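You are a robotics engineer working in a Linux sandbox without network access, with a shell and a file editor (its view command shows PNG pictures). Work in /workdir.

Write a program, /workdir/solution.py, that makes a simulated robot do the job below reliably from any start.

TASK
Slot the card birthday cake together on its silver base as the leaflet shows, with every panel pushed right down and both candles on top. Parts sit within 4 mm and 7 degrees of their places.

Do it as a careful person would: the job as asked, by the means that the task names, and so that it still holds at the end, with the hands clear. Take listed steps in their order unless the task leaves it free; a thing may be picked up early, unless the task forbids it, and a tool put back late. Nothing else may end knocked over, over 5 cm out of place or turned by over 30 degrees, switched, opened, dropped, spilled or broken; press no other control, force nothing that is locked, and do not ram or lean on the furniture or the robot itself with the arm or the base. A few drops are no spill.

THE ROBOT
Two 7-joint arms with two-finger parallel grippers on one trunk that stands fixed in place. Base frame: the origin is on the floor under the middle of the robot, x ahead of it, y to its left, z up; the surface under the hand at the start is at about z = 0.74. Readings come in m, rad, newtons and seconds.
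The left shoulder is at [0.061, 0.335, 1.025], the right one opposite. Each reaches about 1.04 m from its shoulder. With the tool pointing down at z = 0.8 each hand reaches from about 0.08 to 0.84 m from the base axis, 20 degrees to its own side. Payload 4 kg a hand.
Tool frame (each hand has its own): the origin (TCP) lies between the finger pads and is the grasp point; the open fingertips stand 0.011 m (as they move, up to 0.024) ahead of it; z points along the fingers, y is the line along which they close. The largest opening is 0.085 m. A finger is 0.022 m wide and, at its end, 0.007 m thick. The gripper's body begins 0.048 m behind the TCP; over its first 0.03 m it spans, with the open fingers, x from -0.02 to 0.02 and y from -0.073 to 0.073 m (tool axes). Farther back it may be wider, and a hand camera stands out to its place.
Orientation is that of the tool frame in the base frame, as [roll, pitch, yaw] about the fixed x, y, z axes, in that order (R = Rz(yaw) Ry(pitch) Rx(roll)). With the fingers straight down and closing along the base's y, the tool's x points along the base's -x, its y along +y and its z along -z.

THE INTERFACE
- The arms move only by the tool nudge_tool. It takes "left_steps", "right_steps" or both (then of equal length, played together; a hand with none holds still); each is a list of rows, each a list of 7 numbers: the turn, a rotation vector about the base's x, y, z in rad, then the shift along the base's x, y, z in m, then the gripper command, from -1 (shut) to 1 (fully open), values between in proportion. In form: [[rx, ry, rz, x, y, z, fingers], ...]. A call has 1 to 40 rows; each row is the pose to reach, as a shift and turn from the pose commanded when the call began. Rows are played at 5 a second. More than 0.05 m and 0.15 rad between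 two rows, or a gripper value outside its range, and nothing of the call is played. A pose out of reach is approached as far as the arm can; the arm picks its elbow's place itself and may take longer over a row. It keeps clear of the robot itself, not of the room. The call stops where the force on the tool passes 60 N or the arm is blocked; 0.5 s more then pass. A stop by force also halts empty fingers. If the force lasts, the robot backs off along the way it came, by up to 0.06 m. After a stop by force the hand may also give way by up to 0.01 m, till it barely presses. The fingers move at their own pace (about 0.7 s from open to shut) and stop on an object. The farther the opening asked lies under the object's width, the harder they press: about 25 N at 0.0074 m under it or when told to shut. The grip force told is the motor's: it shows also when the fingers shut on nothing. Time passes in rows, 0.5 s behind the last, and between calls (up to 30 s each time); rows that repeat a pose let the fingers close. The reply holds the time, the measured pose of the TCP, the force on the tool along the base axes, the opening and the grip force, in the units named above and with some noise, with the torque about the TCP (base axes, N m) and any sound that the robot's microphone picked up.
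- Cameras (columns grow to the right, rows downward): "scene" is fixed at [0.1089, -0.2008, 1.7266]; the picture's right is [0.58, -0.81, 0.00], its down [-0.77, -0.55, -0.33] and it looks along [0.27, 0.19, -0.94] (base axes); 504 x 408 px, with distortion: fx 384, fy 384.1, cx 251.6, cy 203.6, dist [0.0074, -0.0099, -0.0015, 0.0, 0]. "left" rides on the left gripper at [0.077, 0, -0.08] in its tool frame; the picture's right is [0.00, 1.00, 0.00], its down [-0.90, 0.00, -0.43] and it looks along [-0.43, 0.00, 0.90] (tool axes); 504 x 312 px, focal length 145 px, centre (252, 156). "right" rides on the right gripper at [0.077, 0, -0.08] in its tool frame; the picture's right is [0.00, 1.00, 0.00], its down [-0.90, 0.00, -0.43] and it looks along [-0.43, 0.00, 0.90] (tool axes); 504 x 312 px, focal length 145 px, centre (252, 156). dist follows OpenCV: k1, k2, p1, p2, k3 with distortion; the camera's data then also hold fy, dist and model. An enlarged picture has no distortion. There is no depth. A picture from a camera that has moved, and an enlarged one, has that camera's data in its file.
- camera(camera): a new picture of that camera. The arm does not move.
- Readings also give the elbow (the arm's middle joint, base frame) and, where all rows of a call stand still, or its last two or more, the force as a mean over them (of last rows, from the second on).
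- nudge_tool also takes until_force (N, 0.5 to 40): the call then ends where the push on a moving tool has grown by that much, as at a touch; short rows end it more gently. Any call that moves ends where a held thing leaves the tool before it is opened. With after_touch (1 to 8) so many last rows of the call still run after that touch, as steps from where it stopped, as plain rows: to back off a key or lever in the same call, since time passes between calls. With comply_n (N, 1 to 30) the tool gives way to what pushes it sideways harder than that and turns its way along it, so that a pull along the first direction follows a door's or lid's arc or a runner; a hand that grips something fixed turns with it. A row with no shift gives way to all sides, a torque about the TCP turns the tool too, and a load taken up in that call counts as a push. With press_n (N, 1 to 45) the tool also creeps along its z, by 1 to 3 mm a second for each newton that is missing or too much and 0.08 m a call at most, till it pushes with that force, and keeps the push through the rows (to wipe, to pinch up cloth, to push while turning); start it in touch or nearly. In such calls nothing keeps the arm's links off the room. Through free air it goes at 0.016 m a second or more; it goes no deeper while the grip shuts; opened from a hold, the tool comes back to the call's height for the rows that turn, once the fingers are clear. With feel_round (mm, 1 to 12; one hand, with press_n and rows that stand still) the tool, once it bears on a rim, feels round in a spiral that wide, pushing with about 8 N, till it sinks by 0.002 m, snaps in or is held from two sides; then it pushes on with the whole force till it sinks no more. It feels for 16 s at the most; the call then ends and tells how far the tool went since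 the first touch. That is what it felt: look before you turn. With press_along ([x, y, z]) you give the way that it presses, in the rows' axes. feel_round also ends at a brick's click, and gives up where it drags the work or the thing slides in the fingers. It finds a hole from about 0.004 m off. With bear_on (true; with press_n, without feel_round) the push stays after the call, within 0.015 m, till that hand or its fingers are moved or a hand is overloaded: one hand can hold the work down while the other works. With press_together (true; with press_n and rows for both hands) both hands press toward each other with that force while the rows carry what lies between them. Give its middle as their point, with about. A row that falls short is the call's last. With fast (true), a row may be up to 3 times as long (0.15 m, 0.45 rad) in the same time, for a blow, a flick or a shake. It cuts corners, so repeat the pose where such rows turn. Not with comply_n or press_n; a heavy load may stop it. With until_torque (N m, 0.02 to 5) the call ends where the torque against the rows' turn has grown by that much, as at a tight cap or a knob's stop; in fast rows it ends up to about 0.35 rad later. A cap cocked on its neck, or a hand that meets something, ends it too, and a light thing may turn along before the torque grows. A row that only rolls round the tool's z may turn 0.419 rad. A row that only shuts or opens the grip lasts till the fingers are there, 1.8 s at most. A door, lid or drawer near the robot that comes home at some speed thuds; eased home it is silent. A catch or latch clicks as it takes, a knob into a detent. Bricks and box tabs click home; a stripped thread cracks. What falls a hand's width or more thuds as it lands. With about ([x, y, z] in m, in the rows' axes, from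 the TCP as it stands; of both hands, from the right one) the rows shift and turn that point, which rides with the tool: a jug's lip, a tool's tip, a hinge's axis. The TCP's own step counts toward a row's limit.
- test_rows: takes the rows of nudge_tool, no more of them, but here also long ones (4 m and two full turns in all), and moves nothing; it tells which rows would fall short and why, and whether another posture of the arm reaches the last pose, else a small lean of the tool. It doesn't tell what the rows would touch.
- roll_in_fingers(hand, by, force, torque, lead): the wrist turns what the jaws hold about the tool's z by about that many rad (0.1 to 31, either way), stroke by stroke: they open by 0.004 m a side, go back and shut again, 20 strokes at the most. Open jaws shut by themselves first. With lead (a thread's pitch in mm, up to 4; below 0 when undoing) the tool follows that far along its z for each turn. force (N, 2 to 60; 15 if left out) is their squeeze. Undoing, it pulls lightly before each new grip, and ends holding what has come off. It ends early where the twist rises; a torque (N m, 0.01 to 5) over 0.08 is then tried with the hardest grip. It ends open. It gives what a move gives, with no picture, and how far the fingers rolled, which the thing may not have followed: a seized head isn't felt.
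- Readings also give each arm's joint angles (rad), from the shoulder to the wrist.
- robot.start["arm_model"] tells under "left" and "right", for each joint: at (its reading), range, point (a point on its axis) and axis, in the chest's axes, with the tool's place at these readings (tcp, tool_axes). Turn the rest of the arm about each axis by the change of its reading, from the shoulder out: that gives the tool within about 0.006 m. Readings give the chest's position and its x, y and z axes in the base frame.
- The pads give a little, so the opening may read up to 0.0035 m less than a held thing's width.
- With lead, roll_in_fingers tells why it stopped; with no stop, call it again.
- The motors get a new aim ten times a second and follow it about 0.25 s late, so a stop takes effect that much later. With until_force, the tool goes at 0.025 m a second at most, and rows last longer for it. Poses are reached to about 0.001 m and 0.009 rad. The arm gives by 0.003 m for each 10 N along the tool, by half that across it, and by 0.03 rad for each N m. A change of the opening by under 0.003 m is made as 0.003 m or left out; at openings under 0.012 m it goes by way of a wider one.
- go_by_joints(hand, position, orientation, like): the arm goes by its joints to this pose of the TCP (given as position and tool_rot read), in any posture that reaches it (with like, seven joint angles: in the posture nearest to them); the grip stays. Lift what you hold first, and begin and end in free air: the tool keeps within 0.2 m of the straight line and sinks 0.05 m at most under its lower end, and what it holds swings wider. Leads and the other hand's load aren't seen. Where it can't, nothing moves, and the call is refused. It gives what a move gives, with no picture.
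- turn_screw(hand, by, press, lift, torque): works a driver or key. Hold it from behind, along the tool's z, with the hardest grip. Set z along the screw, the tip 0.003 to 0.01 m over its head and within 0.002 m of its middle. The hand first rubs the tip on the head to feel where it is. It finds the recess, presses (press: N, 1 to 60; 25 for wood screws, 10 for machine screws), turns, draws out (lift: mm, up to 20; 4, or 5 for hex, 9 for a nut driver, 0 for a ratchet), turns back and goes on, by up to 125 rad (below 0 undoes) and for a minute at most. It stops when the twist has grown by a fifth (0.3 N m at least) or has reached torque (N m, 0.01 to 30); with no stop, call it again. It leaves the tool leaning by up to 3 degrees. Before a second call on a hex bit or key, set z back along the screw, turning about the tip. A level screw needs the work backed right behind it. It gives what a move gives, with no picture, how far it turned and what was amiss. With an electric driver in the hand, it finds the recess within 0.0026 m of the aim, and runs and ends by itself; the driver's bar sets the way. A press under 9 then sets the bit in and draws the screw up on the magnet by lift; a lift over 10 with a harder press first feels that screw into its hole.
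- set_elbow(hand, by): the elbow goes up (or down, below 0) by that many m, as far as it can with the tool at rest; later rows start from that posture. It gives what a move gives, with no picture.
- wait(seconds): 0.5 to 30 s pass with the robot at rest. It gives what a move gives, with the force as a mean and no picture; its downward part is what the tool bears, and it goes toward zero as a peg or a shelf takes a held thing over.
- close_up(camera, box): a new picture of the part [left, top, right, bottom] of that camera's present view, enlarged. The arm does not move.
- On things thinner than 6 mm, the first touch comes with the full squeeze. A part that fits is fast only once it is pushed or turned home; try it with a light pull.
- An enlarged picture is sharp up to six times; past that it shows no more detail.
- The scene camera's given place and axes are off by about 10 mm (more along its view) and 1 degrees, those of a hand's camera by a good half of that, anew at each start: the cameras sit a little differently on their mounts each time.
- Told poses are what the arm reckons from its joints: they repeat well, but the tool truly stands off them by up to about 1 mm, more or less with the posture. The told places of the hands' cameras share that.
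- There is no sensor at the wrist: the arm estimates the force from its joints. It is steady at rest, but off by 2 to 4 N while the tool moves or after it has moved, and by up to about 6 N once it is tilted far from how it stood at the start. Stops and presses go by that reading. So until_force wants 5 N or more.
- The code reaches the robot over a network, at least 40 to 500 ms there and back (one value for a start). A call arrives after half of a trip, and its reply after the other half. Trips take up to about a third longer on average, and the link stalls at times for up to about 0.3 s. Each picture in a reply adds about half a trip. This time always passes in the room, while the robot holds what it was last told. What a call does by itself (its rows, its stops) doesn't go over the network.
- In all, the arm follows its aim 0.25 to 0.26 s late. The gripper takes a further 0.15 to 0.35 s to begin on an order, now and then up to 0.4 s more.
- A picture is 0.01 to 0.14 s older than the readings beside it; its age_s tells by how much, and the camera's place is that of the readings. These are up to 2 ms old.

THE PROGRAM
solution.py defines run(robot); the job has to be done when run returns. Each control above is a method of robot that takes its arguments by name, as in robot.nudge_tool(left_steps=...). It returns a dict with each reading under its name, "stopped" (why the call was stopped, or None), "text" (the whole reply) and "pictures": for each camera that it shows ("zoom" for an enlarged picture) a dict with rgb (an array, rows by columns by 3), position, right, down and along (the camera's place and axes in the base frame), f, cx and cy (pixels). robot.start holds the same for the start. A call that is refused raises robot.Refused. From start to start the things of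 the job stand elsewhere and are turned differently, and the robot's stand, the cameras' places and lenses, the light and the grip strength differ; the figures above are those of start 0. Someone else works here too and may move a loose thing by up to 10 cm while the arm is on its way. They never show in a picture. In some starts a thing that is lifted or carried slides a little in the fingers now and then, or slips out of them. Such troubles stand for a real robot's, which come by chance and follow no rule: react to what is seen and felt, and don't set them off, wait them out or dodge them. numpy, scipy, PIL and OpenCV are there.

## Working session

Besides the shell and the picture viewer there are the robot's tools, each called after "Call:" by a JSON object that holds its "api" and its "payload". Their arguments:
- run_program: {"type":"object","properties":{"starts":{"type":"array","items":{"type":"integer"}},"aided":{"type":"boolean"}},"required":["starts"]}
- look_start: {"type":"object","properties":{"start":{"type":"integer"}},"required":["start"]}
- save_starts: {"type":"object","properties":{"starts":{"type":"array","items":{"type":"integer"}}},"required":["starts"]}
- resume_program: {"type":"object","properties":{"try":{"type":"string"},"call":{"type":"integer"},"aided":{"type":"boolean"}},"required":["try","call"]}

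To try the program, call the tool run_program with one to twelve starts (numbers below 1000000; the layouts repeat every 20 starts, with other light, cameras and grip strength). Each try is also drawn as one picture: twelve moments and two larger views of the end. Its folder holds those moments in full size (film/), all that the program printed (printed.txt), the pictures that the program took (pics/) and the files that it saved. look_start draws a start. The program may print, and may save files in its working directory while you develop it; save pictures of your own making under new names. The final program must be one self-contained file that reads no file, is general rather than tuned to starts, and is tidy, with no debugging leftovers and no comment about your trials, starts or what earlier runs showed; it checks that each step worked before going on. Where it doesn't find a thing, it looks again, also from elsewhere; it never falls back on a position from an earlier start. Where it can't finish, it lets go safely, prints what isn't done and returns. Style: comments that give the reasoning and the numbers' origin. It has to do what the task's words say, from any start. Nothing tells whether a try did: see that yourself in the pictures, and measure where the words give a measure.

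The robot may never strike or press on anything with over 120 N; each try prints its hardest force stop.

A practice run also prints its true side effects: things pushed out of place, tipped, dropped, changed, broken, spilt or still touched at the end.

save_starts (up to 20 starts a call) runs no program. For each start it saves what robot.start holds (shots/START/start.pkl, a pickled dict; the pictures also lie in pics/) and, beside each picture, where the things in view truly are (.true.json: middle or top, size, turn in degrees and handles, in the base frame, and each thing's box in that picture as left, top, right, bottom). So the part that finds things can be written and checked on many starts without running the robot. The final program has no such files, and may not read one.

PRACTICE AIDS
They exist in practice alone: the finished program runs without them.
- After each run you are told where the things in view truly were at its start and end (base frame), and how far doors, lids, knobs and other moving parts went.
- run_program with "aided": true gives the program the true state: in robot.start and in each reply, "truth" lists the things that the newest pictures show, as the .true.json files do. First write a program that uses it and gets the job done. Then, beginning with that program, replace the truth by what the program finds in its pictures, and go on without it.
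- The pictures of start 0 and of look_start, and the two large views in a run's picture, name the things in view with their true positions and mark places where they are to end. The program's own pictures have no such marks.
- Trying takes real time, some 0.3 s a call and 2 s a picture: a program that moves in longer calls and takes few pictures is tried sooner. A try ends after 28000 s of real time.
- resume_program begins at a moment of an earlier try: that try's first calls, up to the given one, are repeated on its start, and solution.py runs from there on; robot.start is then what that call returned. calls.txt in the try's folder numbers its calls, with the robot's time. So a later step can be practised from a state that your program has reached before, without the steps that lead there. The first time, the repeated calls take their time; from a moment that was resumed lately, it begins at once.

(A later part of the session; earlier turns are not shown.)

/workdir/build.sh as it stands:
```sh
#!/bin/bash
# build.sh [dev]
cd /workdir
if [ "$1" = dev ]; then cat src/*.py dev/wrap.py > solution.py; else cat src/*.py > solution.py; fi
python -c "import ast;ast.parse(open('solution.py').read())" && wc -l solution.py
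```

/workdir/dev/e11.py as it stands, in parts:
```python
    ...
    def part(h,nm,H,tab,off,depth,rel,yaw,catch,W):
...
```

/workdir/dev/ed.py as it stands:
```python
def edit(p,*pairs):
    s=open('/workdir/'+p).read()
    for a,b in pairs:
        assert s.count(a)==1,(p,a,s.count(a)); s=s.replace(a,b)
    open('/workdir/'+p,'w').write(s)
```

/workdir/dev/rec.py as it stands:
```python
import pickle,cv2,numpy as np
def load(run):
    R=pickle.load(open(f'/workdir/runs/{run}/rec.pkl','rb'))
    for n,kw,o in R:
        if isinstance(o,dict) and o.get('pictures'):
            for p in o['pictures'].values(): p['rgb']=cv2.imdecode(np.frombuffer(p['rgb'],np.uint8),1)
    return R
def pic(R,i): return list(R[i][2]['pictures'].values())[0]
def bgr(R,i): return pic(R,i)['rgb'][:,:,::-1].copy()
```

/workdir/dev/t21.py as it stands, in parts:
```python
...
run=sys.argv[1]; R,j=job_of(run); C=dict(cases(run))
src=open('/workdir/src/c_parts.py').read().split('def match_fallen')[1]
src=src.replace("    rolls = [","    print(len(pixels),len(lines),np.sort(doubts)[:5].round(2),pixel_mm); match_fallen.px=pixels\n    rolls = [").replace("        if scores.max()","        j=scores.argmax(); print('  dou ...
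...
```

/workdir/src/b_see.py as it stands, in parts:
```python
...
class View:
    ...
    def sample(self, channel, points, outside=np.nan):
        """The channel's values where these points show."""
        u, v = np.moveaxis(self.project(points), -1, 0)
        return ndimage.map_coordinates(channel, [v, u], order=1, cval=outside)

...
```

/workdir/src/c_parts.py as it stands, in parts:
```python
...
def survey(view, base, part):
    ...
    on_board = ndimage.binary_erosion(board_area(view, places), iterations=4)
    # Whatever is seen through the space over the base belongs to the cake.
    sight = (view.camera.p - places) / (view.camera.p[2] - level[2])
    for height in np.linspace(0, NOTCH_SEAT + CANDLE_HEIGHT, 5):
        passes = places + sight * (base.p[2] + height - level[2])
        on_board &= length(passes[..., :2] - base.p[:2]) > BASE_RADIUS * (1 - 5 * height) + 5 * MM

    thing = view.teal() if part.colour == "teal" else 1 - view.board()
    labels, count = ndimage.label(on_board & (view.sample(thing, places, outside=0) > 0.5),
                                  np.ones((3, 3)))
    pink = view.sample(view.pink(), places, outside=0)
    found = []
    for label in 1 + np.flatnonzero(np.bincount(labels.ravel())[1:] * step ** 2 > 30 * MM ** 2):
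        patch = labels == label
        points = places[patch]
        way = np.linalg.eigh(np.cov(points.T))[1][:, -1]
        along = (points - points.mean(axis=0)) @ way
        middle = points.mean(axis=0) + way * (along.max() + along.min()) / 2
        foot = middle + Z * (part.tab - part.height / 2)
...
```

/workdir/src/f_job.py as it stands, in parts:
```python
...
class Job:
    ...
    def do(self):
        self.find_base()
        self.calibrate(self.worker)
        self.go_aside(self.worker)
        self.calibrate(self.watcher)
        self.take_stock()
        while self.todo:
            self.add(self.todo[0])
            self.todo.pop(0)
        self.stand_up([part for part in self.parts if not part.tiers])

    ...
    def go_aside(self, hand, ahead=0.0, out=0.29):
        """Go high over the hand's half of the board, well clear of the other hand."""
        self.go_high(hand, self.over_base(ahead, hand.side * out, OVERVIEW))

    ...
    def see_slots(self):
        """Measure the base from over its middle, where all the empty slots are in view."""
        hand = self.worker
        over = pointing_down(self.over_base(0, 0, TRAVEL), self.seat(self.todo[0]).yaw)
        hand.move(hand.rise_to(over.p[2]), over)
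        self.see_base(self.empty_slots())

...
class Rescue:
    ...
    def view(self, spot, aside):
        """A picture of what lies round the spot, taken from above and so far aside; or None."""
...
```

```bash
cd /workdir && head -40 dev/regress.py && timeout 500 python dev/regress.py 2>&1 | tail -20
```

```text
"""Current vision on the captured calls; prints where it differs."""
import sys,glob,os,types,pickle,numpy as np,time
sys.path.insert(0,'/workdir/dev')
from rec import *
S=types.ModuleType('sol'); sys.modules['sol']=S
exec(''.join(open(f).read() for f in sorted(glob.glob('/workdir/src/*.py'))),S.__dict__)
if __name__=='__main__':
  parts={p.name:p for p in S.leaflet()}; n=0; D=[]; T=[]
  for f in sorted(glob.glob('/workdir/cases/%s*.pkl'%(sys.argv[1] if len(sys.argv)>1 else ''))):
    run=os.path.basename(f)[:-4]; R=load(run)
    for c in pickle.load(open(f,'rb')):
        v=S.View(pic(R,c['i']),S.Pose(*c['mount'])); t=time.time()
        r=getattr(S,c['fn'])(v,parts[c['part']],S.Pose(*c['guess'])); n+=1; T.append(time.time()-t)
        if (r is None)!=(c['res'] is None): print(run,c['i'],c['fn'],c['part'],'was',c['res'] is not None,'now',r is not None)
        elif r is not None:
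            d=(r.p-c['res'][0])*1e3; D.append(np.linalg.norm(d))
            if D[-1]>0.5: print(run,c['i'],c['fn'],c['part'],'moved',d.round(1))
  print(n,'cases; median move %.3f; time max %.1f mean %.2f'%(np.median(D),max(T),np.mean(T)))
013_start12 301 match_standing candle moved [2.4 0.  0. ]
013_start12 322 match_standing candle moved [ 2.4 -0.   0. ]
014_start11 139 match_standing tall cream panel was False now True
014_start11 154 match_standing tall cream panel was False now True
014_start11 169 match_standing tall cream panel was False now True
014_start25 137 match_standing tall cream panel was False now True
014_start25 152 match_standing tall cream panel was False now True
014_start25 169 match_standing tall cream panel was False now True
028_start110 98 match_standing medium pink panel was False now True
028_start110 136 match_standing medium pink panel was True now False
028_start110 199 match_standing medium pink panel was True now False
385 cases; median move 0.004; time max 0.1 mean 0.06
```

```bash
cd /workdir && PYTHONPATH=dev python - <<'E'
from ed import edit
edit('src/c_parts.py',
('''    labels, count = ndimage.label(on_board & (view.sample(thing, places, outside=0) > 0.5),
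                                  np.ones((3, 3)))
''','''    labels, _ = ndimage.label(on_board & (view.sample(thing, places, outside=0) > 0.5),
                              np.ones((3, 3)))
'''))
edit('src/f_job.py',
('''        self.go_aside(self.worker)
        self.see_slots()
''','''        if not part.tiers:                        # righting the tool has swung the elbow inward
            self.go_aside(self.worker)
        self.see_slots()
'''))
E
sed 's#/workdir/src/#/workdir/old/src_v7/#' dev/regress.py > /tmp/reg7.py; python /tmp/reg7.py 028_start110; cp -r src old/src_v9; ./build.sh
```

```text
028_start110 98 match_standing medium pink panel was False now True
028_start110 136 match_standing medium pink panel was True now False
028_start110 199 match_standing medium pink panel was True now False
19 cases; median move 0.004; time max 0.1 mean 0.08
1890 solution.py
```

Call:
{"api": "run_program", "payload": {"starts": [200,201,202,203,204,205,206,207,208,209]}}

```text
start 200: the program ran to its end; ended at 798 s after 391 calls; force stops 0; side effects: none; picture: runs/058_start200/film.png
truly, at the start (base frame, m): low pink card panel middle [0.378, 0.255, 0.771], turned -90.0 degrees; medium pink card panel middle [0.547, 0.255, 0.785], turned -90.0 degrees; tall pink card panel middle [0.603, 0.255, 0.798], turned -90.0 degrees; medium pink card panel middle [0.491, 0.255, 0.785], turned -90.0 degrees; low pink card panel middle [0.434, 0.255, 0.771], turned -90.0 degrees; low cream card panel middle [0.434, -0.325, 0.767], turned -90.0 degrees; medium cream card panel middle [0.49, -0.325, 0.781], turned -90.0 degrees; tall cream card panel middle [0.602, -0.325, 0.794], turned -90.0 degrees; medium cream card panel middle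 [0.546, -0.325, 0.781], turned -90.0 degrees; low cream card panel middle [0.378, -0.325, 0.767], turned -90.0 degrees; card candle middle [0.375, 0.005, 0.777], turned -90.0 degrees; card candle middle [0.375, -0.075, 0.777], turned -90.0 degrees; slotted silver base middle [0.515, -0.035, 0.756], turned -90.0 degrees; blue project board middle [0.49, -0.035, 0.751], turned -90.0 degrees; birthday cake leaflet middle [0.793, -0.01, 0.873], turned -95.0 degrees
truly, at the end (base frame, m): low pink card panel middle [0.456, -0.034, 0.774], turned -90.0 degrees; medium pink card panel middle [0.544, -0.034, 0.788], turned -90.0 degrees; tall pink card panel middle [0.515, -0.034, 0.802], turned -90.0 degrees; medium pink card panel middle [0.484, -0.034, 0.788], turned -90.0 degrees; low pink card panel middle [0.572, -0.034, 0.774], turned -90.0 degrees; low cream card panel middle [0.514, 0.024, 0.779], turned 0.0 degrees; medium cream card panel middle [0.515, -0.064, 0.793], turned 0.0 degrees; tall cream card panel middle [0.515, -0.034, 0.806], turned 0.0 degrees; medium cream card panel middle [0.515, -0.004, 0.793], turned 0.0 degrees; low cream card panel middle [0.515, -0.092, 0.779], turned -180.0 degrees; card candle middle [0.516, -0.019, 0.862], turned 180.0 degrees; card candle middle [0.516, -0.049, 0.862], turned -179.0 degrees; slotted silver base middle [0.514, -0.035, 0.756], turned -90.0 degrees; blue project board middle [0.49, -0.035, 0.751], turned -90.0 degrees; birthday cake leaflet middle [0.793, -0.01, 0.873], turned -95.0 degrees
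The cake is built.

start 201: the program ran to its end; ended at 607 s after 311 calls; force stops 0; side effects: none; picture: runs/058_start201/film.png
truly, at the start (base frame, m): low pink card panel middle [0.328, 0.305, 0.771], turned -90.0 degrees; medium pink card panel middle [0.497, 0.305, 0.785], turned -90.0 degrees; tall pink card panel middle [0.553, 0.305, 0.798], turned -90.0 degrees; medium pink card panel middle [0.441, 0.305, 0.785], turned -90.0 degrees; low pink card panel middle [0.384, 0.305, 0.771], turned -90.0 degrees; low cream card panel middle [0.384, -0.275, 0.767], turned -90.0 degrees; medium cream card panel middle [0.44, -0.275, 0.781], turned -90.0 degrees; tall cream card panel middle [0.552, -0.275, 0.794], turned -90.0 degrees; medium cream card panel middle [0.496, -0.275, 0.781], turned -90.0 degrees; low cream card panel middle [0.328, -0.275, 0.767], turned -90.0 degrees; card candle middle [0.325, 0.055, 0.777], turned -90.0 degrees; card candle middle [0.325, -0.025, 0.777], turned -90.0 degrees; slotted silver base middle [0.465, 0.015, 0.756], turned -90.0 degrees; blue project board middle [0.44, 0.015, 0.751], turned -90.0 degrees; birthday cake leaflet middle [0.761, 0.06, 0.873], turned -88.0 degrees
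truly, at the end (base frame, m): low pink card panel middle [0.407, 0.015, 0.774], turned -90.0 degrees; medium pink card panel middle [0.495, 0.015, 0.788], turned -90.0 degrees; tall pink card panel middle [0.466, 0.015, 0.801], turned -90.0 degrees; medium pink card panel middle [0.436, 0.015, 0.788], turned -90.0 degrees; low pink card panel middle [0.523, 0.014, 0.774], turned -90.0 degrees; low cream card panel middle [0.466, 0.073, 0.779], turned 0.0 degrees; medium cream card panel middle [0.465, -0.015, 0.793], turned 0.0 degrees; tall cream card panel middle [0.466, 0.015, 0.806], turned 0.0 degrees; medium cream card panel middle [0.466, 0.045, 0.793], turned 0.0 degrees; low cream card panel middle [0.465, -0.043, 0.779], turned 0.0 degrees; card candle middle [0.465, 0.0, 0.862], turned 180.0 degrees; card candle middle [0.466, 0.03, 0.862], turned 180.0 degrees; slotted silver base middle [0.466, 0.015, 0.756], turned -90.0 degrees; blue project board middle [0.44, 0.015, 0.751], turned -90.0 degrees; birthday cake leaflet middle [0.761, 0.06, 0.873], turned -88.0 degrees
The cake is built.

start 202: the program ran to its end; ended at 613 s after 305 calls; force stops 0; side effects: none; picture: runs/058_start202/film.png
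truly, at the start (base frame, m): low pink card panel middle [0.328, 0.305, 0.771], turned -90.0 degrees; medium pink card panel middle [0.497, 0.305, 0.785], turned -90.0 degrees; tall pink card panel middle [0.553, 0.305, 0.798], turned -90.0 degrees; medium pink card panel middle [0.441, 0.305, 0.785], turned -90.0 degrees; low pink card panel middle [0.384, 0.305, 0.771], turned -90.0 degrees; low cream card panel middle [0.384, -0.275, 0.767], turned -90.0 degrees; medium cream card panel middle [0.44, -0.275, 0.781], turned -90.0 degrees; tall cream card panel middle [0.552, -0.275, 0.794], turned -90.0 degrees; medium cream card panel middle [0.496, -0.275, 0.781], turned -90.0 degrees; low cream card panel middle [0.328, -0.275, 0.767], turned -90.0 degrees; card candle middle [0.325, 0.055, 0.777], turned -90.0 degrees; card candle middle [0.325, -0.025, 0.777], turned -90.0 degrees; birthday cake leaflet middle [0.751, -0.096, 0.873], turned -83.0 degrees; slotted silver base middle [0.465, 0.015, 0.756], turned -90.0 degrees; blue project board middle [0.44, 0.015, 0.751], turned -90.0 degrees
truly, at the end (base frame, m): low pink card panel middle [0.406, 0.012, 0.774], turned -91.0 degrees; medium pink card panel middle [0.494, 0.012, 0.788], turned -91.0 degrees; tall pink card panel middle [0.465, 0.012, 0.802], turned -91.0 degrees; medium pink card panel middle [0.434, 0.012, 0.788], turned -91.0 degrees; low pink card panel middle [0.522, 0.011, 0.774], turned -91.0 degrees; low cream card panel middle [0.466, 0.07, 0.779], turned 0.0 degrees; medium cream card panel middle [0.464, -0.018, 0.793], turned 0.0 degrees; tall cream card panel middle [0.464, 0.012, 0.806], turned -1.0 degrees; medium cream card panel middle [0.465, 0.042, 0.793], turned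 0.0 degrees; low cream card panel middle [0.463, -0.046, 0.779], turned 0.0 degrees; card candle middle [0.466, 0.027, 0.862], turned 178.0 degrees; card candle middle [0.465, -0.003, 0.862], turned 179.0 degrees; birthday cake leaflet middle [0.751, -0.096, 0.873], turned -83.0 degrees; slotted silver base middle [0.464, 0.012, 0.756], turned -91.0 degrees; blue project board middle [0.44, 0.015, 0.751], turned -90.0 degrees
The cake is built.

start 203: the program ran to its end; ended at 600 s after 302 calls; force stops 0; side effects: none; picture: runs/058_start203/film.png
truly, at the start (base frame, m): low pink card panel middle [0.328, 0.305, 0.771], turned -90.0 degrees; medium pink card panel middle [0.497, 0.305, 0.785], turned -90.0 degrees; tall pink card panel middle [0.553, 0.305, 0.798], turned -90.0 degrees; medium pink card panel middle [0.441, 0.305, 0.785], turned -90.0 degrees; low pink card panel middle [0.384, 0.305, 0.771], turned -90.0 degrees; low cream card panel middle [0.384, -0.275, 0.767], turned -90.0 degrees; medium cream card panel middle [0.44, -0.275, 0.781], turned -90.0 degrees; tall cream card panel middle [0.552, -0.275, 0.794], turned -90.0 degrees; medium cream card panel middle [0.496, -0.275, 0.781], turned -90.0 degrees; low cream card panel middle [0.328, -0.275, 0.767], turned -90.0 degrees; card candle middle [0.325, 0.055, 0.777], turned -90.0 degrees; card candle middle [0.325, -0.025, 0.777], turned -90.0 degrees; slotted silver base middle [0.465, 0.015, 0.756], turned -90.0 degrees; birthday cake leaflet middle [0.747, -0.07, 0.873], turned -98.0 degrees; blue project board middle [0.44, 0.015, 0.751], turned -90.0 degrees
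truly, at the end (base frame, m): low pink card panel middle [0.407, 0.017, 0.774], turned -90.0 degrees; medium pink card panel middle [0.495, 0.016, 0.788], turned -90.0 degrees; tall pink card panel middle [0.464, 0.016, 0.802], turned -90.0 degrees; medium pink card panel middle [0.435, 0.017, 0.788], turned -90.0 degrees; low pink card panel middle [0.523, 0.016, 0.774], turned -90.0 degrees; low cream card panel middle [0.465, 0.074, 0.779], turned 0.0 degrees; medium cream card panel middle [0.464, -0.014, 0.793], turned 0.0 degrees; tall cream card panel middle [0.464, 0.016, 0.806], turned -1.0 degrees; medium cream card panel middle [0.465, 0.046, 0.793], turned -1.0 degrees; low cream card panel middle [0.464, -0.042, 0.779], turned 0.0 degrees; card candle middle [0.464, 0.031, 0.862], turned 180.0 degrees; card candle middle [0.463, 0.001, 0.862], turned 180.0 degrees; birthday cake leaflet middle [0.747, -0.07, 0.873], turned -98.0 degrees; slotted silver base middle [0.465, 0.016, 0.756], turned -90.0 degrees; blue project board middle [0.44, 0.015, 0.751], turned -90.0 degrees
The cake is built.

start 204: the program ran to its end; ended at 936 s after 417 calls; force stops 0; side effects: none; picture: runs/058_start204/film.png
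truly, at the start (base frame, m): low pink card panel middle [0.278, 0.355, 0.771], turned -90.0 degrees; medium pink card panel middle [0.447, 0.355, 0.785], turned -90.0 degrees; tall pink card panel middle [0.503, 0.355, 0.798], turned -90.0 degrees; medium pink card panel middle [0.391, 0.355, 0.785], turned -90.0 degrees; low pink card panel middle [0.334, 0.355, 0.771], turned -90.0 degrees; low cream card panel middle [0.334, -0.225, 0.767], turned -90.0 degrees; medium cream card panel middle [0.39, -0.225, 0.781], turned -90.0 degrees; tall cream card panel middle [0.502, -0.225, 0.794], turned -90.0 degrees; medium cream card panel middle [0.446, -0.225, 0.781], turned -90.0 degrees; low cream card panel middle [0.278, -0.225, 0.767], turned -90.0 degrees; card candle middle [0.275, 0.105, 0.777], turned -90.0 degrees; card candle middle [0.275, 0.025, 0.777], turned -90.0 degrees; slotted silver base middle [0.415, 0.065, 0.756], turned -90.0 degrees; blue project board middle [0.39, 0.065, 0.751], turned -90.0 degrees; birthday cake leaflet middle [0.684, 0.133, 0.873], turned -90.0 degrees
truly, at the end (base frame, m): low pink card panel middle [0.475, 0.065, 0.774], turned -90.0 degrees; medium pink card panel middle [0.447, 0.065, 0.788], turned -90.0 degrees; tall pink card panel middle [0.417, 0.065, 0.801], turned -90.0 degrees; medium pink card panel middle [0.387, 0.065, 0.788], turned 90.0 degrees; low pink card panel middle [0.359, 0.065, 0.774], turned -90.0 degrees; low cream card panel middle [0.417, 0.123, 0.779], turned 0.0 degrees; medium cream card panel middle [0.417, 0.035, 0.793], turned 0.0 degrees; tall cream card panel middle [0.417, 0.065, 0.806], turned 0.0 degrees; medium cream card panel middle [0.417, 0.095, 0.793], turned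 0.0 degrees; low cream card panel middle [0.418, 0.007, 0.779], turned 0.0 degrees; card candle middle [0.417, 0.08, 0.862], turned -180.0 degrees; card candle middle [0.417, 0.05, 0.862], turned -180.0 degrees; birthday cake leaflet middle [0.684, 0.133, 0.873], turned -90.0 degrees; slotted silver base middle [0.417, 0.065, 0.756], turned -90.0 degrees; blue project board middle [0.39, 0.065, 0.751], turned -90.0 degrees
The cake is built.

start 205: the program ran to its end; ended at 515 s after 302 calls; force stops 0; side effects: none; picture: runs/058_start205/film.png
truly, at the start (base frame, m): low pink card panel middle [0.278, 0.255, 0.771], turned -90.0 degrees; medium pink card panel middle [0.447, 0.255, 0.785], turned -90.0 degrees; tall pink card panel middle [0.503, 0.255, 0.798], turned -90.0 degrees; medium pink card panel middle [0.391, 0.255, 0.785], turned -90.0 degrees; low pink card panel middle [0.334, 0.255, 0.771], turned -90.0 degrees; low cream card panel middle [0.334, -0.325, 0.767], turned -90.0 degrees; medium cream card panel middle [0.39, -0.325, 0.781], turned -90.0 degrees; tall cream card panel middle [0.502, -0.325, 0.794], turned -90.0 degrees; medium cream card panel middle [0.446, -0.325, 0.781], turned -90.0 degrees; low cream card panel middle [0.278, -0.325, 0.767], turned -90.0 degrees; card candle middle [0.275, 0.005, 0.777], turned -90.0 degrees; card candle middle [0.275, -0.075, 0.777], turned -90.0 degrees; slotted silver base middle [0.415, -0.035, 0.756], turned -90.0 degrees; birthday cake leaflet middle [0.688, 0.094, 0.873], turned -94.0 degrees; blue project board middle [0.39, -0.035, 0.751], turned -90.0 degrees
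truly, at the end (base frame, m): low pink card panel middle [0.357, -0.033, 0.774], turned -91.0 degrees; medium pink card panel middle [0.445, -0.034, 0.788], turned -91.0 degrees; tall pink card panel middle [0.414, -0.034, 0.802], turned -91.0 degrees; medium pink card panel middle [0.385, -0.033, 0.788], turned -91.0 degrees; low pink card panel middle [0.473, -0.034, 0.774], turned -91.0 degrees; low cream card panel middle [0.415, 0.024, 0.779], turned -1.0 degrees; medium cream card panel middle [0.414, -0.064, 0.793], turned -1.0 degrees; tall cream card panel middle [0.415, -0.034, 0.806], turned -1.0 degrees; medium cream card panel middle [0.415, -0.004, 0.793], turned -1.0 degrees; low cream card panel middle [0.414, -0.092, 0.779], turned -1.0 degrees; card candle middle [0.414, -0.049, 0.862], turned 180.0 degrees; card candle middle [0.414, -0.019, 0.862], turned 180.0 degrees; birthday cake leaflet middle [0.688, 0.094, 0.873], turned -94.0 degrees; slotted silver base middle [0.415, -0.034, 0.756], turned -90.0 degrees; blue project board middle [0.39, -0.035, 0.751], turned -90.0 degrees
The cake is built.

start 206: the program ran to its end; ended at 790 s after 368 calls; force stops 0; side effects: none; picture: runs/058_start206/film.png
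truly, at the start (base frame, m): low pink card panel middle [0.328, 0.255, 0.771], turned -90.0 degrees; medium pink card panel middle [0.497, 0.255, 0.785], turned -90.0 degrees; tall pink card panel middle [0.553, 0.255, 0.798], turned -90.0 degrees; medium pink card panel middle [0.441, 0.255, 0.785], turned -90.0 degrees; low pink card panel middle [0.384, 0.255, 0.771], turned -90.0 degrees; low cream card panel middle [0.384, -0.325, 0.767], turned -90.0 degrees; medium cream card panel middle [0.44, -0.325, 0.781], turned -90.0 degrees; tall cream card panel middle [0.552, -0.325, 0.794], turned -90.0 degrees; medium cream card panel middle [0.496, -0.325, 0.781], turned -90.0 degrees; low cream card panel middle [0.328, -0.325, 0.767], turned -90.0 degrees; card candle middle [0.325, 0.005, 0.777], turned -90.0 degrees; card candle middle [0.325, -0.075, 0.777], turned -90.0 degrees; slotted silver base middle [0.465, -0.035, 0.756], turned -90.0 degrees; blue project board middle [0.44, -0.035, 0.751], turned -90.0 degrees; birthday cake leaflet middle [0.732, -0.032, 0.873], turned -87.0 degrees
truly, at the end (base frame, m): low pink card panel middle [0.407, -0.034, 0.774], turned -90.0 degrees; medium pink card panel middle [0.495, -0.034, 0.788], turned -90.0 degrees; tall pink card panel middle [0.465, -0.035, 0.801], turned -90.0 degrees; medium pink card panel middle [0.435, -0.035, 0.788], turned -90.0 degrees; low pink card panel middle [0.523, -0.035, 0.774], turned -90.0 degrees; low cream card panel middle [0.465, 0.023, 0.779], turned 0.0 degrees; medium cream card panel middle [0.465, -0.065, 0.793], turned 0.0 degrees; tall cream card panel middle [0.465, -0.035, 0.806], turned 0.0 degrees; medium cream card panel middle [0.465, -0.005, 0.793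], turned 0.0 degrees; low cream card panel middle [0.465, -0.093, 0.779], turned 0.0 degrees; card candle middle [0.465, -0.05, 0.862], turned -179.0 degrees; card candle middle [0.465, -0.02, 0.862], turned -179.0 degrees; slotted silver base middle [0.465, -0.035, 0.756], turned -90.0 degrees; blue project board middle [0.44, -0.035, 0.751], turned -90.0 degrees
The cake is built.

start 207: the program ran to its end; ended at 517 s after 305 calls; force stops 0; side effects: none; picture: runs/058_start207/film.png
truly, at the start (base frame, m): low pink card panel middle [0.428, 0.305, 0.771], turned -90.0 degrees; medium pink card panel middle [0.597, 0.305, 0.785], turned -90.0 degrees; tall pink card panel middle [0.653, 0.305, 0.798], turned -90.0 degrees; medium pink card panel middle [0.541, 0.305, 0.785], turned -90.0 degrees; low pink card panel middle [0.484, 0.305, 0.771], turned -90.0 degrees; low cream card panel middle [0.484, -0.275, 0.767], turned -90.0 degrees; medium cream card panel middle [0.54, -0.275, 0.781], turned -90.0 degrees; tall cream card panel middle [0.652, -0.275, 0.794], turned -90.0 degrees; medium cream card panel middle [0.596, -0.275, 0.781], turned -90.0 degrees; low cream card panel middle [0.428, -0.275, 0.767], turned -90.0 degrees; card candle middle [0.425, 0.055, 0.777], turned -90.0 degrees; card candle middle [0.425, -0.025, 0.777], turned -90.0 degrees; slotted silver base middle [0.565, 0.015, 0.756], turned -90.0 degrees; blue project board middle [0.54, 0.015, 0.751], turned -90.0 degrees
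truly, at the end (base frame, m): low pink card panel middle [0.508, 0.017, 0.774], turned -90.0 degrees; medium pink card panel middle [0.596, 0.016, 0.788], turned -90.0 degrees; tall pink card panel middle [0.566, 0.016, 0.801], turned -90.0 degrees; medium pink card panel middle [0.536, 0.017, 0.788], turned -90.0 degrees; low pink card panel middle [0.624, 0.016, 0.774], turned -90.0 degrees; low cream card panel middle [0.566, 0.074, 0.779], turned 0.0 degrees; medium cream card panel middle [0.566, -0.014, 0.793], turned 0.0 degrees; tall cream card panel middle [0.566, 0.016, 0.806], turned 0.0 degrees; medium cream card panel middle [0.566, 0.046, 0.793], turned 0.0 degrees; low cream card panel middle [0.566, -0.042, 0.779], turned 0.0 degrees; card candle middle [0.566, 0.001, 0.862], turned 180.0 degrees; card candle middle [0.566, 0.031, 0.862], turned 180.0 degrees; slotted silver base middle [0.565, 0.016, 0.756], turned -90.0 degrees; blue project board middle [0.54, 0.015, 0.751], turned -90.0 degrees; birthday cake leaflet middle [0.851, -0.047, 0.873], turned -95.0 degrees
The cake is built.

start 208: the program ran to its end; ended at 774 s after 426 calls; force stops 0; side effects: none; picture: runs/058_start208/film.png
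truly, at the start (base frame, m): low pink card panel middle [0.428, 0.305, 0.771], turned -90.0 degrees; medium pink card panel middle [0.597, 0.305, 0.785], turned -90.0 degrees; tall pink card panel middle [0.653, 0.305, 0.798], turned -90.0 degrees; medium pink card panel middle [0.541, 0.305, 0.785], turned -90.0 degrees; low pink card panel middle [0.484, 0.305, 0.771], turned -90.0 degrees; low cream card panel middle [0.484, -0.275, 0.767], turned -90.0 degrees; medium cream card panel middle [0.54, -0.275, 0.781], turned -90.0 degrees; tall cream card panel middle [0.652, -0.275, 0.794], turned -90.0 degrees; medium cream card panel middle [0.596, -0.275, 0.781], turned -90.0 degrees; low cream card panel middle [0.428, -0.275, 0.767], turned -90.0 degrees; card candle middle [0.425, 0.055, 0.777], turned -90.0 degrees; card candle middle [0.425, -0.025, 0.777], turned -90.0 degrees; slotted silver base middle [0.565, 0.015, 0.756], turned -90.0 degrees; blue project board middle [0.54, 0.015, 0.751], turned -90.0 degrees; birthday cake leaflet middle [0.817, 0.012, 0.873], turned -90.0 degrees
truly, at the end (base frame, m): low pink card panel middle [0.504, 0.015, 0.774], turned -90.0 degrees; medium pink card panel middle [0.592, 0.016, 0.788], turned -90.0 degrees; tall pink card panel middle [0.562, 0.016, 0.801], turned -90.0 degrees; medium pink card panel middle [0.532, 0.016, 0.788], turned -90.0 degrees; low pink card panel middle [0.62, 0.015, 0.774], turned -90.0 degrees; low cream card panel middle [0.562, 0.073, 0.779], turned 0.0 degrees; medium cream card panel middle [0.562, -0.015, 0.793], turned 0.0 degrees; tall cream card panel middle [0.562, 0.015, 0.806], turned 0.0 degrees; medium cream card panel middle [0.562, 0.045, 0.793], turned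 0.0 degrees; low cream card panel middle [0.562, -0.043, 0.779], turned 0.0 degrees; card candle middle [0.562, 0.0, 0.862], turned -180.0 degrees; card candle middle [0.562, 0.031, 0.862], turned -180.0 degrees; slotted silver base middle [0.562, 0.015, 0.756], turned -90.0 degrees; blue project board middle [0.54, 0.015, 0.751], turned -90.0 degrees; birthday cake leaflet middle [0.817, 0.012, 0.873], turned -90.0 degrees
The cake is built.

start 209: the program ran to its end; ended at 730 s after 418 calls; force stops 0; side effects: none; picture: runs/058_start209/film.png
truly, at the start (base frame, m): low pink card panel middle [0.328, 0.305, 0.771], turned -90.0 degrees; medium pink card panel middle [0.497, 0.305, 0.785], turned -90.0 degrees; tall pink card panel middle [0.553, 0.305, 0.798], turned -90.0 degrees; medium pink card panel middle [0.441, 0.305, 0.785], turned -90.0 degrees; low pink card panel middle [0.384, 0.305, 0.771], turned -90.0 degrees; low cream card panel middle [0.384, -0.275, 0.767], turned -90.0 degrees; medium cream card panel middle [0.44, -0.275, 0.781], turned -90.0 degrees; tall cream card panel middle [0.552, -0.275, 0.794], turned -90.0 degrees; medium cream card panel middle [0.496, -0.275, 0.781], turned -90.0 degrees; low cream card panel middle [0.328, -0.275, 0.767], turned -90.0 degrees; card candle middle [0.325, 0.055, 0.777], turned -90.0 degrees; card candle middle [0.325, -0.025, 0.777], turned -90.0 degrees; slotted silver base middle [0.465, 0.015, 0.756], turned -90.0 degrees; blue project board middle [0.44, 0.015, 0.751], turned -90.0 degrees; birthday cake leaflet middle [0.744, 0.026, 0.873], turned -84.0 degrees
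truly, at the end (base frame, m): low pink card panel middle [0.408, 0.016, 0.774], turned -90.0 degrees; medium pink card panel middle [0.495, 0.015, 0.788], turned -90.0 degrees; tall pink card panel middle [0.466, 0.016, 0.802], turned -90.0 degrees; medium pink card panel middle [0.435, 0.015, 0.788], turned -90.0 degrees; low pink card panel middle [0.524, 0.015, 0.774], turned -90.0 degrees; low cream card panel middle [0.466, 0.073, 0.779], turned 0.0 degrees; medium cream card panel middle [0.466, -0.015, 0.793], turned 0.0 degrees; tall cream card panel middle [0.466, 0.015, 0.806], turned 0.0 degrees; medium cream card panel middle [0.466, 0.045, 0.793], turned 180.0 degrees; low cream card panel middle [0.465, -0.043, 0.779], turned 0.0 degrees; card candle middle [0.467, 0.03, 0.862], turned -180.0 degrees; card candle middle [0.467, 0.001, 0.862], turned 180.0 degrees; slotted silver base middle [0.465, 0.016, 0.756], turned -90.0 degrees; blue project board middle [0.44, 0.015, 0.751], turned -90.0 degrees
The cake is built.
```

```bash
cd /workdir && ls runs | tail -15 && ls runs/058_start200 && md5sum solution.py && wc -l solution.py && for d in runs/058_start*; do echo "== $d: $(wc -l < $d/calls.txt) calls"; cat $d/printed.txt | head -20; done
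```

```text
057_start64
057_start65
057_start67
057_start71
057_start72
058_start200
058_start201
058_start202
058_start203
058_start204
058_start205
058_start206
058_start207
058_start208
058_start209
calls.txt
film
film.png
pics
printed.txt
solution.py
7f48d4bdd67a3bbcd2ebd33e5b08a307  solution.py
1890 solution.py
== runs/058_start200: 391 calls
The cake is built.
== runs/058_start201: 311 calls
The cake is built.
== runs/058_start202: 305 calls
The cake is built.
== runs/058_start203: 302 calls
The cake is built.
== runs/058_start204: 417 calls
The cake is built.
== runs/058_start205: 302 calls
The cake is built.
== runs/058_start206: 368 calls
The cake is built.
== runs/058_start207: 305 calls
The cake is built.
== runs/058_start208: 426 calls
The cake is built.
== runs/058_start209: 418 calls
The cake is built.
```

View /workdir/runs/058_start200/film.png

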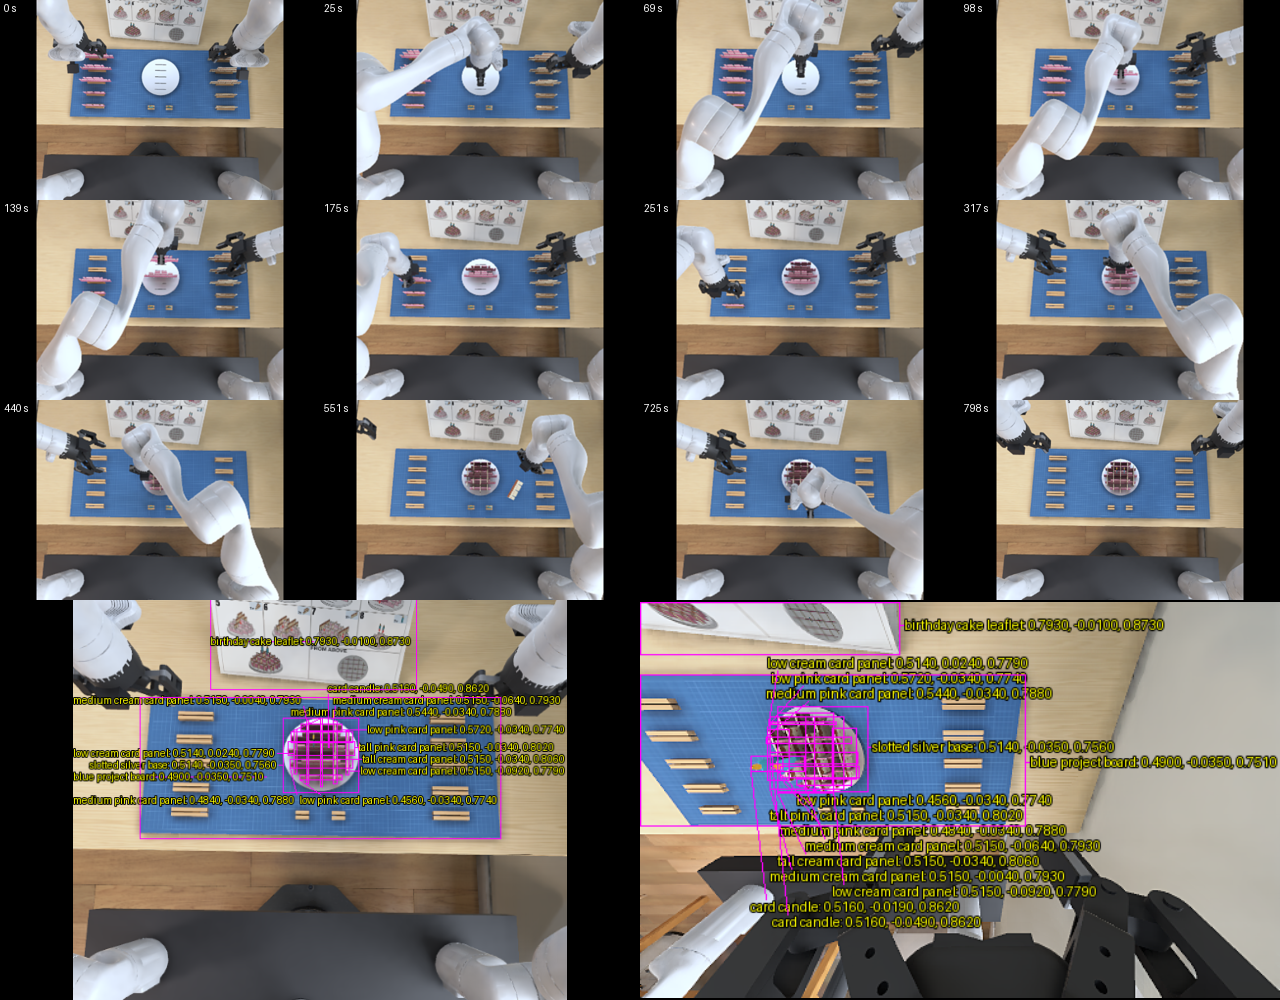

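```bash
cd /workdir && head -30 runs/058_start200/calls.txt | cut -c1-220; for d in runs/058_start*; do echo "== $d"; grep -n -i -E "left the|slip|thud|fell|drop|stopped|heard|sound" $d/calls.txt | cut -c1-200 | grep -v -i "until_force" | head -12; done; ls runs/058_start200/film
```

```text
1 8.6 s go_by_joints
2 16.9 s go_by_joints
3 17.3 s camera
4 17.8 s camera
5 18.4 s camera
6 21.4 s nudge_tool
7 21.7 s camera
8 25.1 s nudge_tool
9 25.5 s close_up
10 28.9 s nudge_tool
11 29.2 s close_up
12 32.6 s nudge_tool
13 32.9 s close_up
14 35.9 s nudge_tool
15 36.3 s close_up
16 40.3 s go_by_joints
17 42.9 s nudge_tool
18 43.2 s camera
19 46.5 s nudge_tool
20 46.9 s close_up
21 50.3 s nudge_tool
22 50.6 s close_up
23 54.1 s nudge_tool
24 54.4 s close_up
25 57.1 s nudge_tool
26 57.4 s close_up
27 61.5 s go_by_joints
28 61.8 s close_up
29 63.0 s go_by_joints
30 63.4 s close_up
== runs/058_start200
== runs/058_start201
== runs/058_start202
== runs/058_start203
== runs/058_start204
== runs/058_start205
== runs/058_start206
== runs/058_start207
== runs/058_start208
== runs/058_start209
00_0s.png
01_25s.png
02_69s.png
03_98s.png
04_139s.png
05_175s.png
06_251s.png
07_317s.png
08_440s.png
09_551s.png
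10_725s.png
11_798s.png
```

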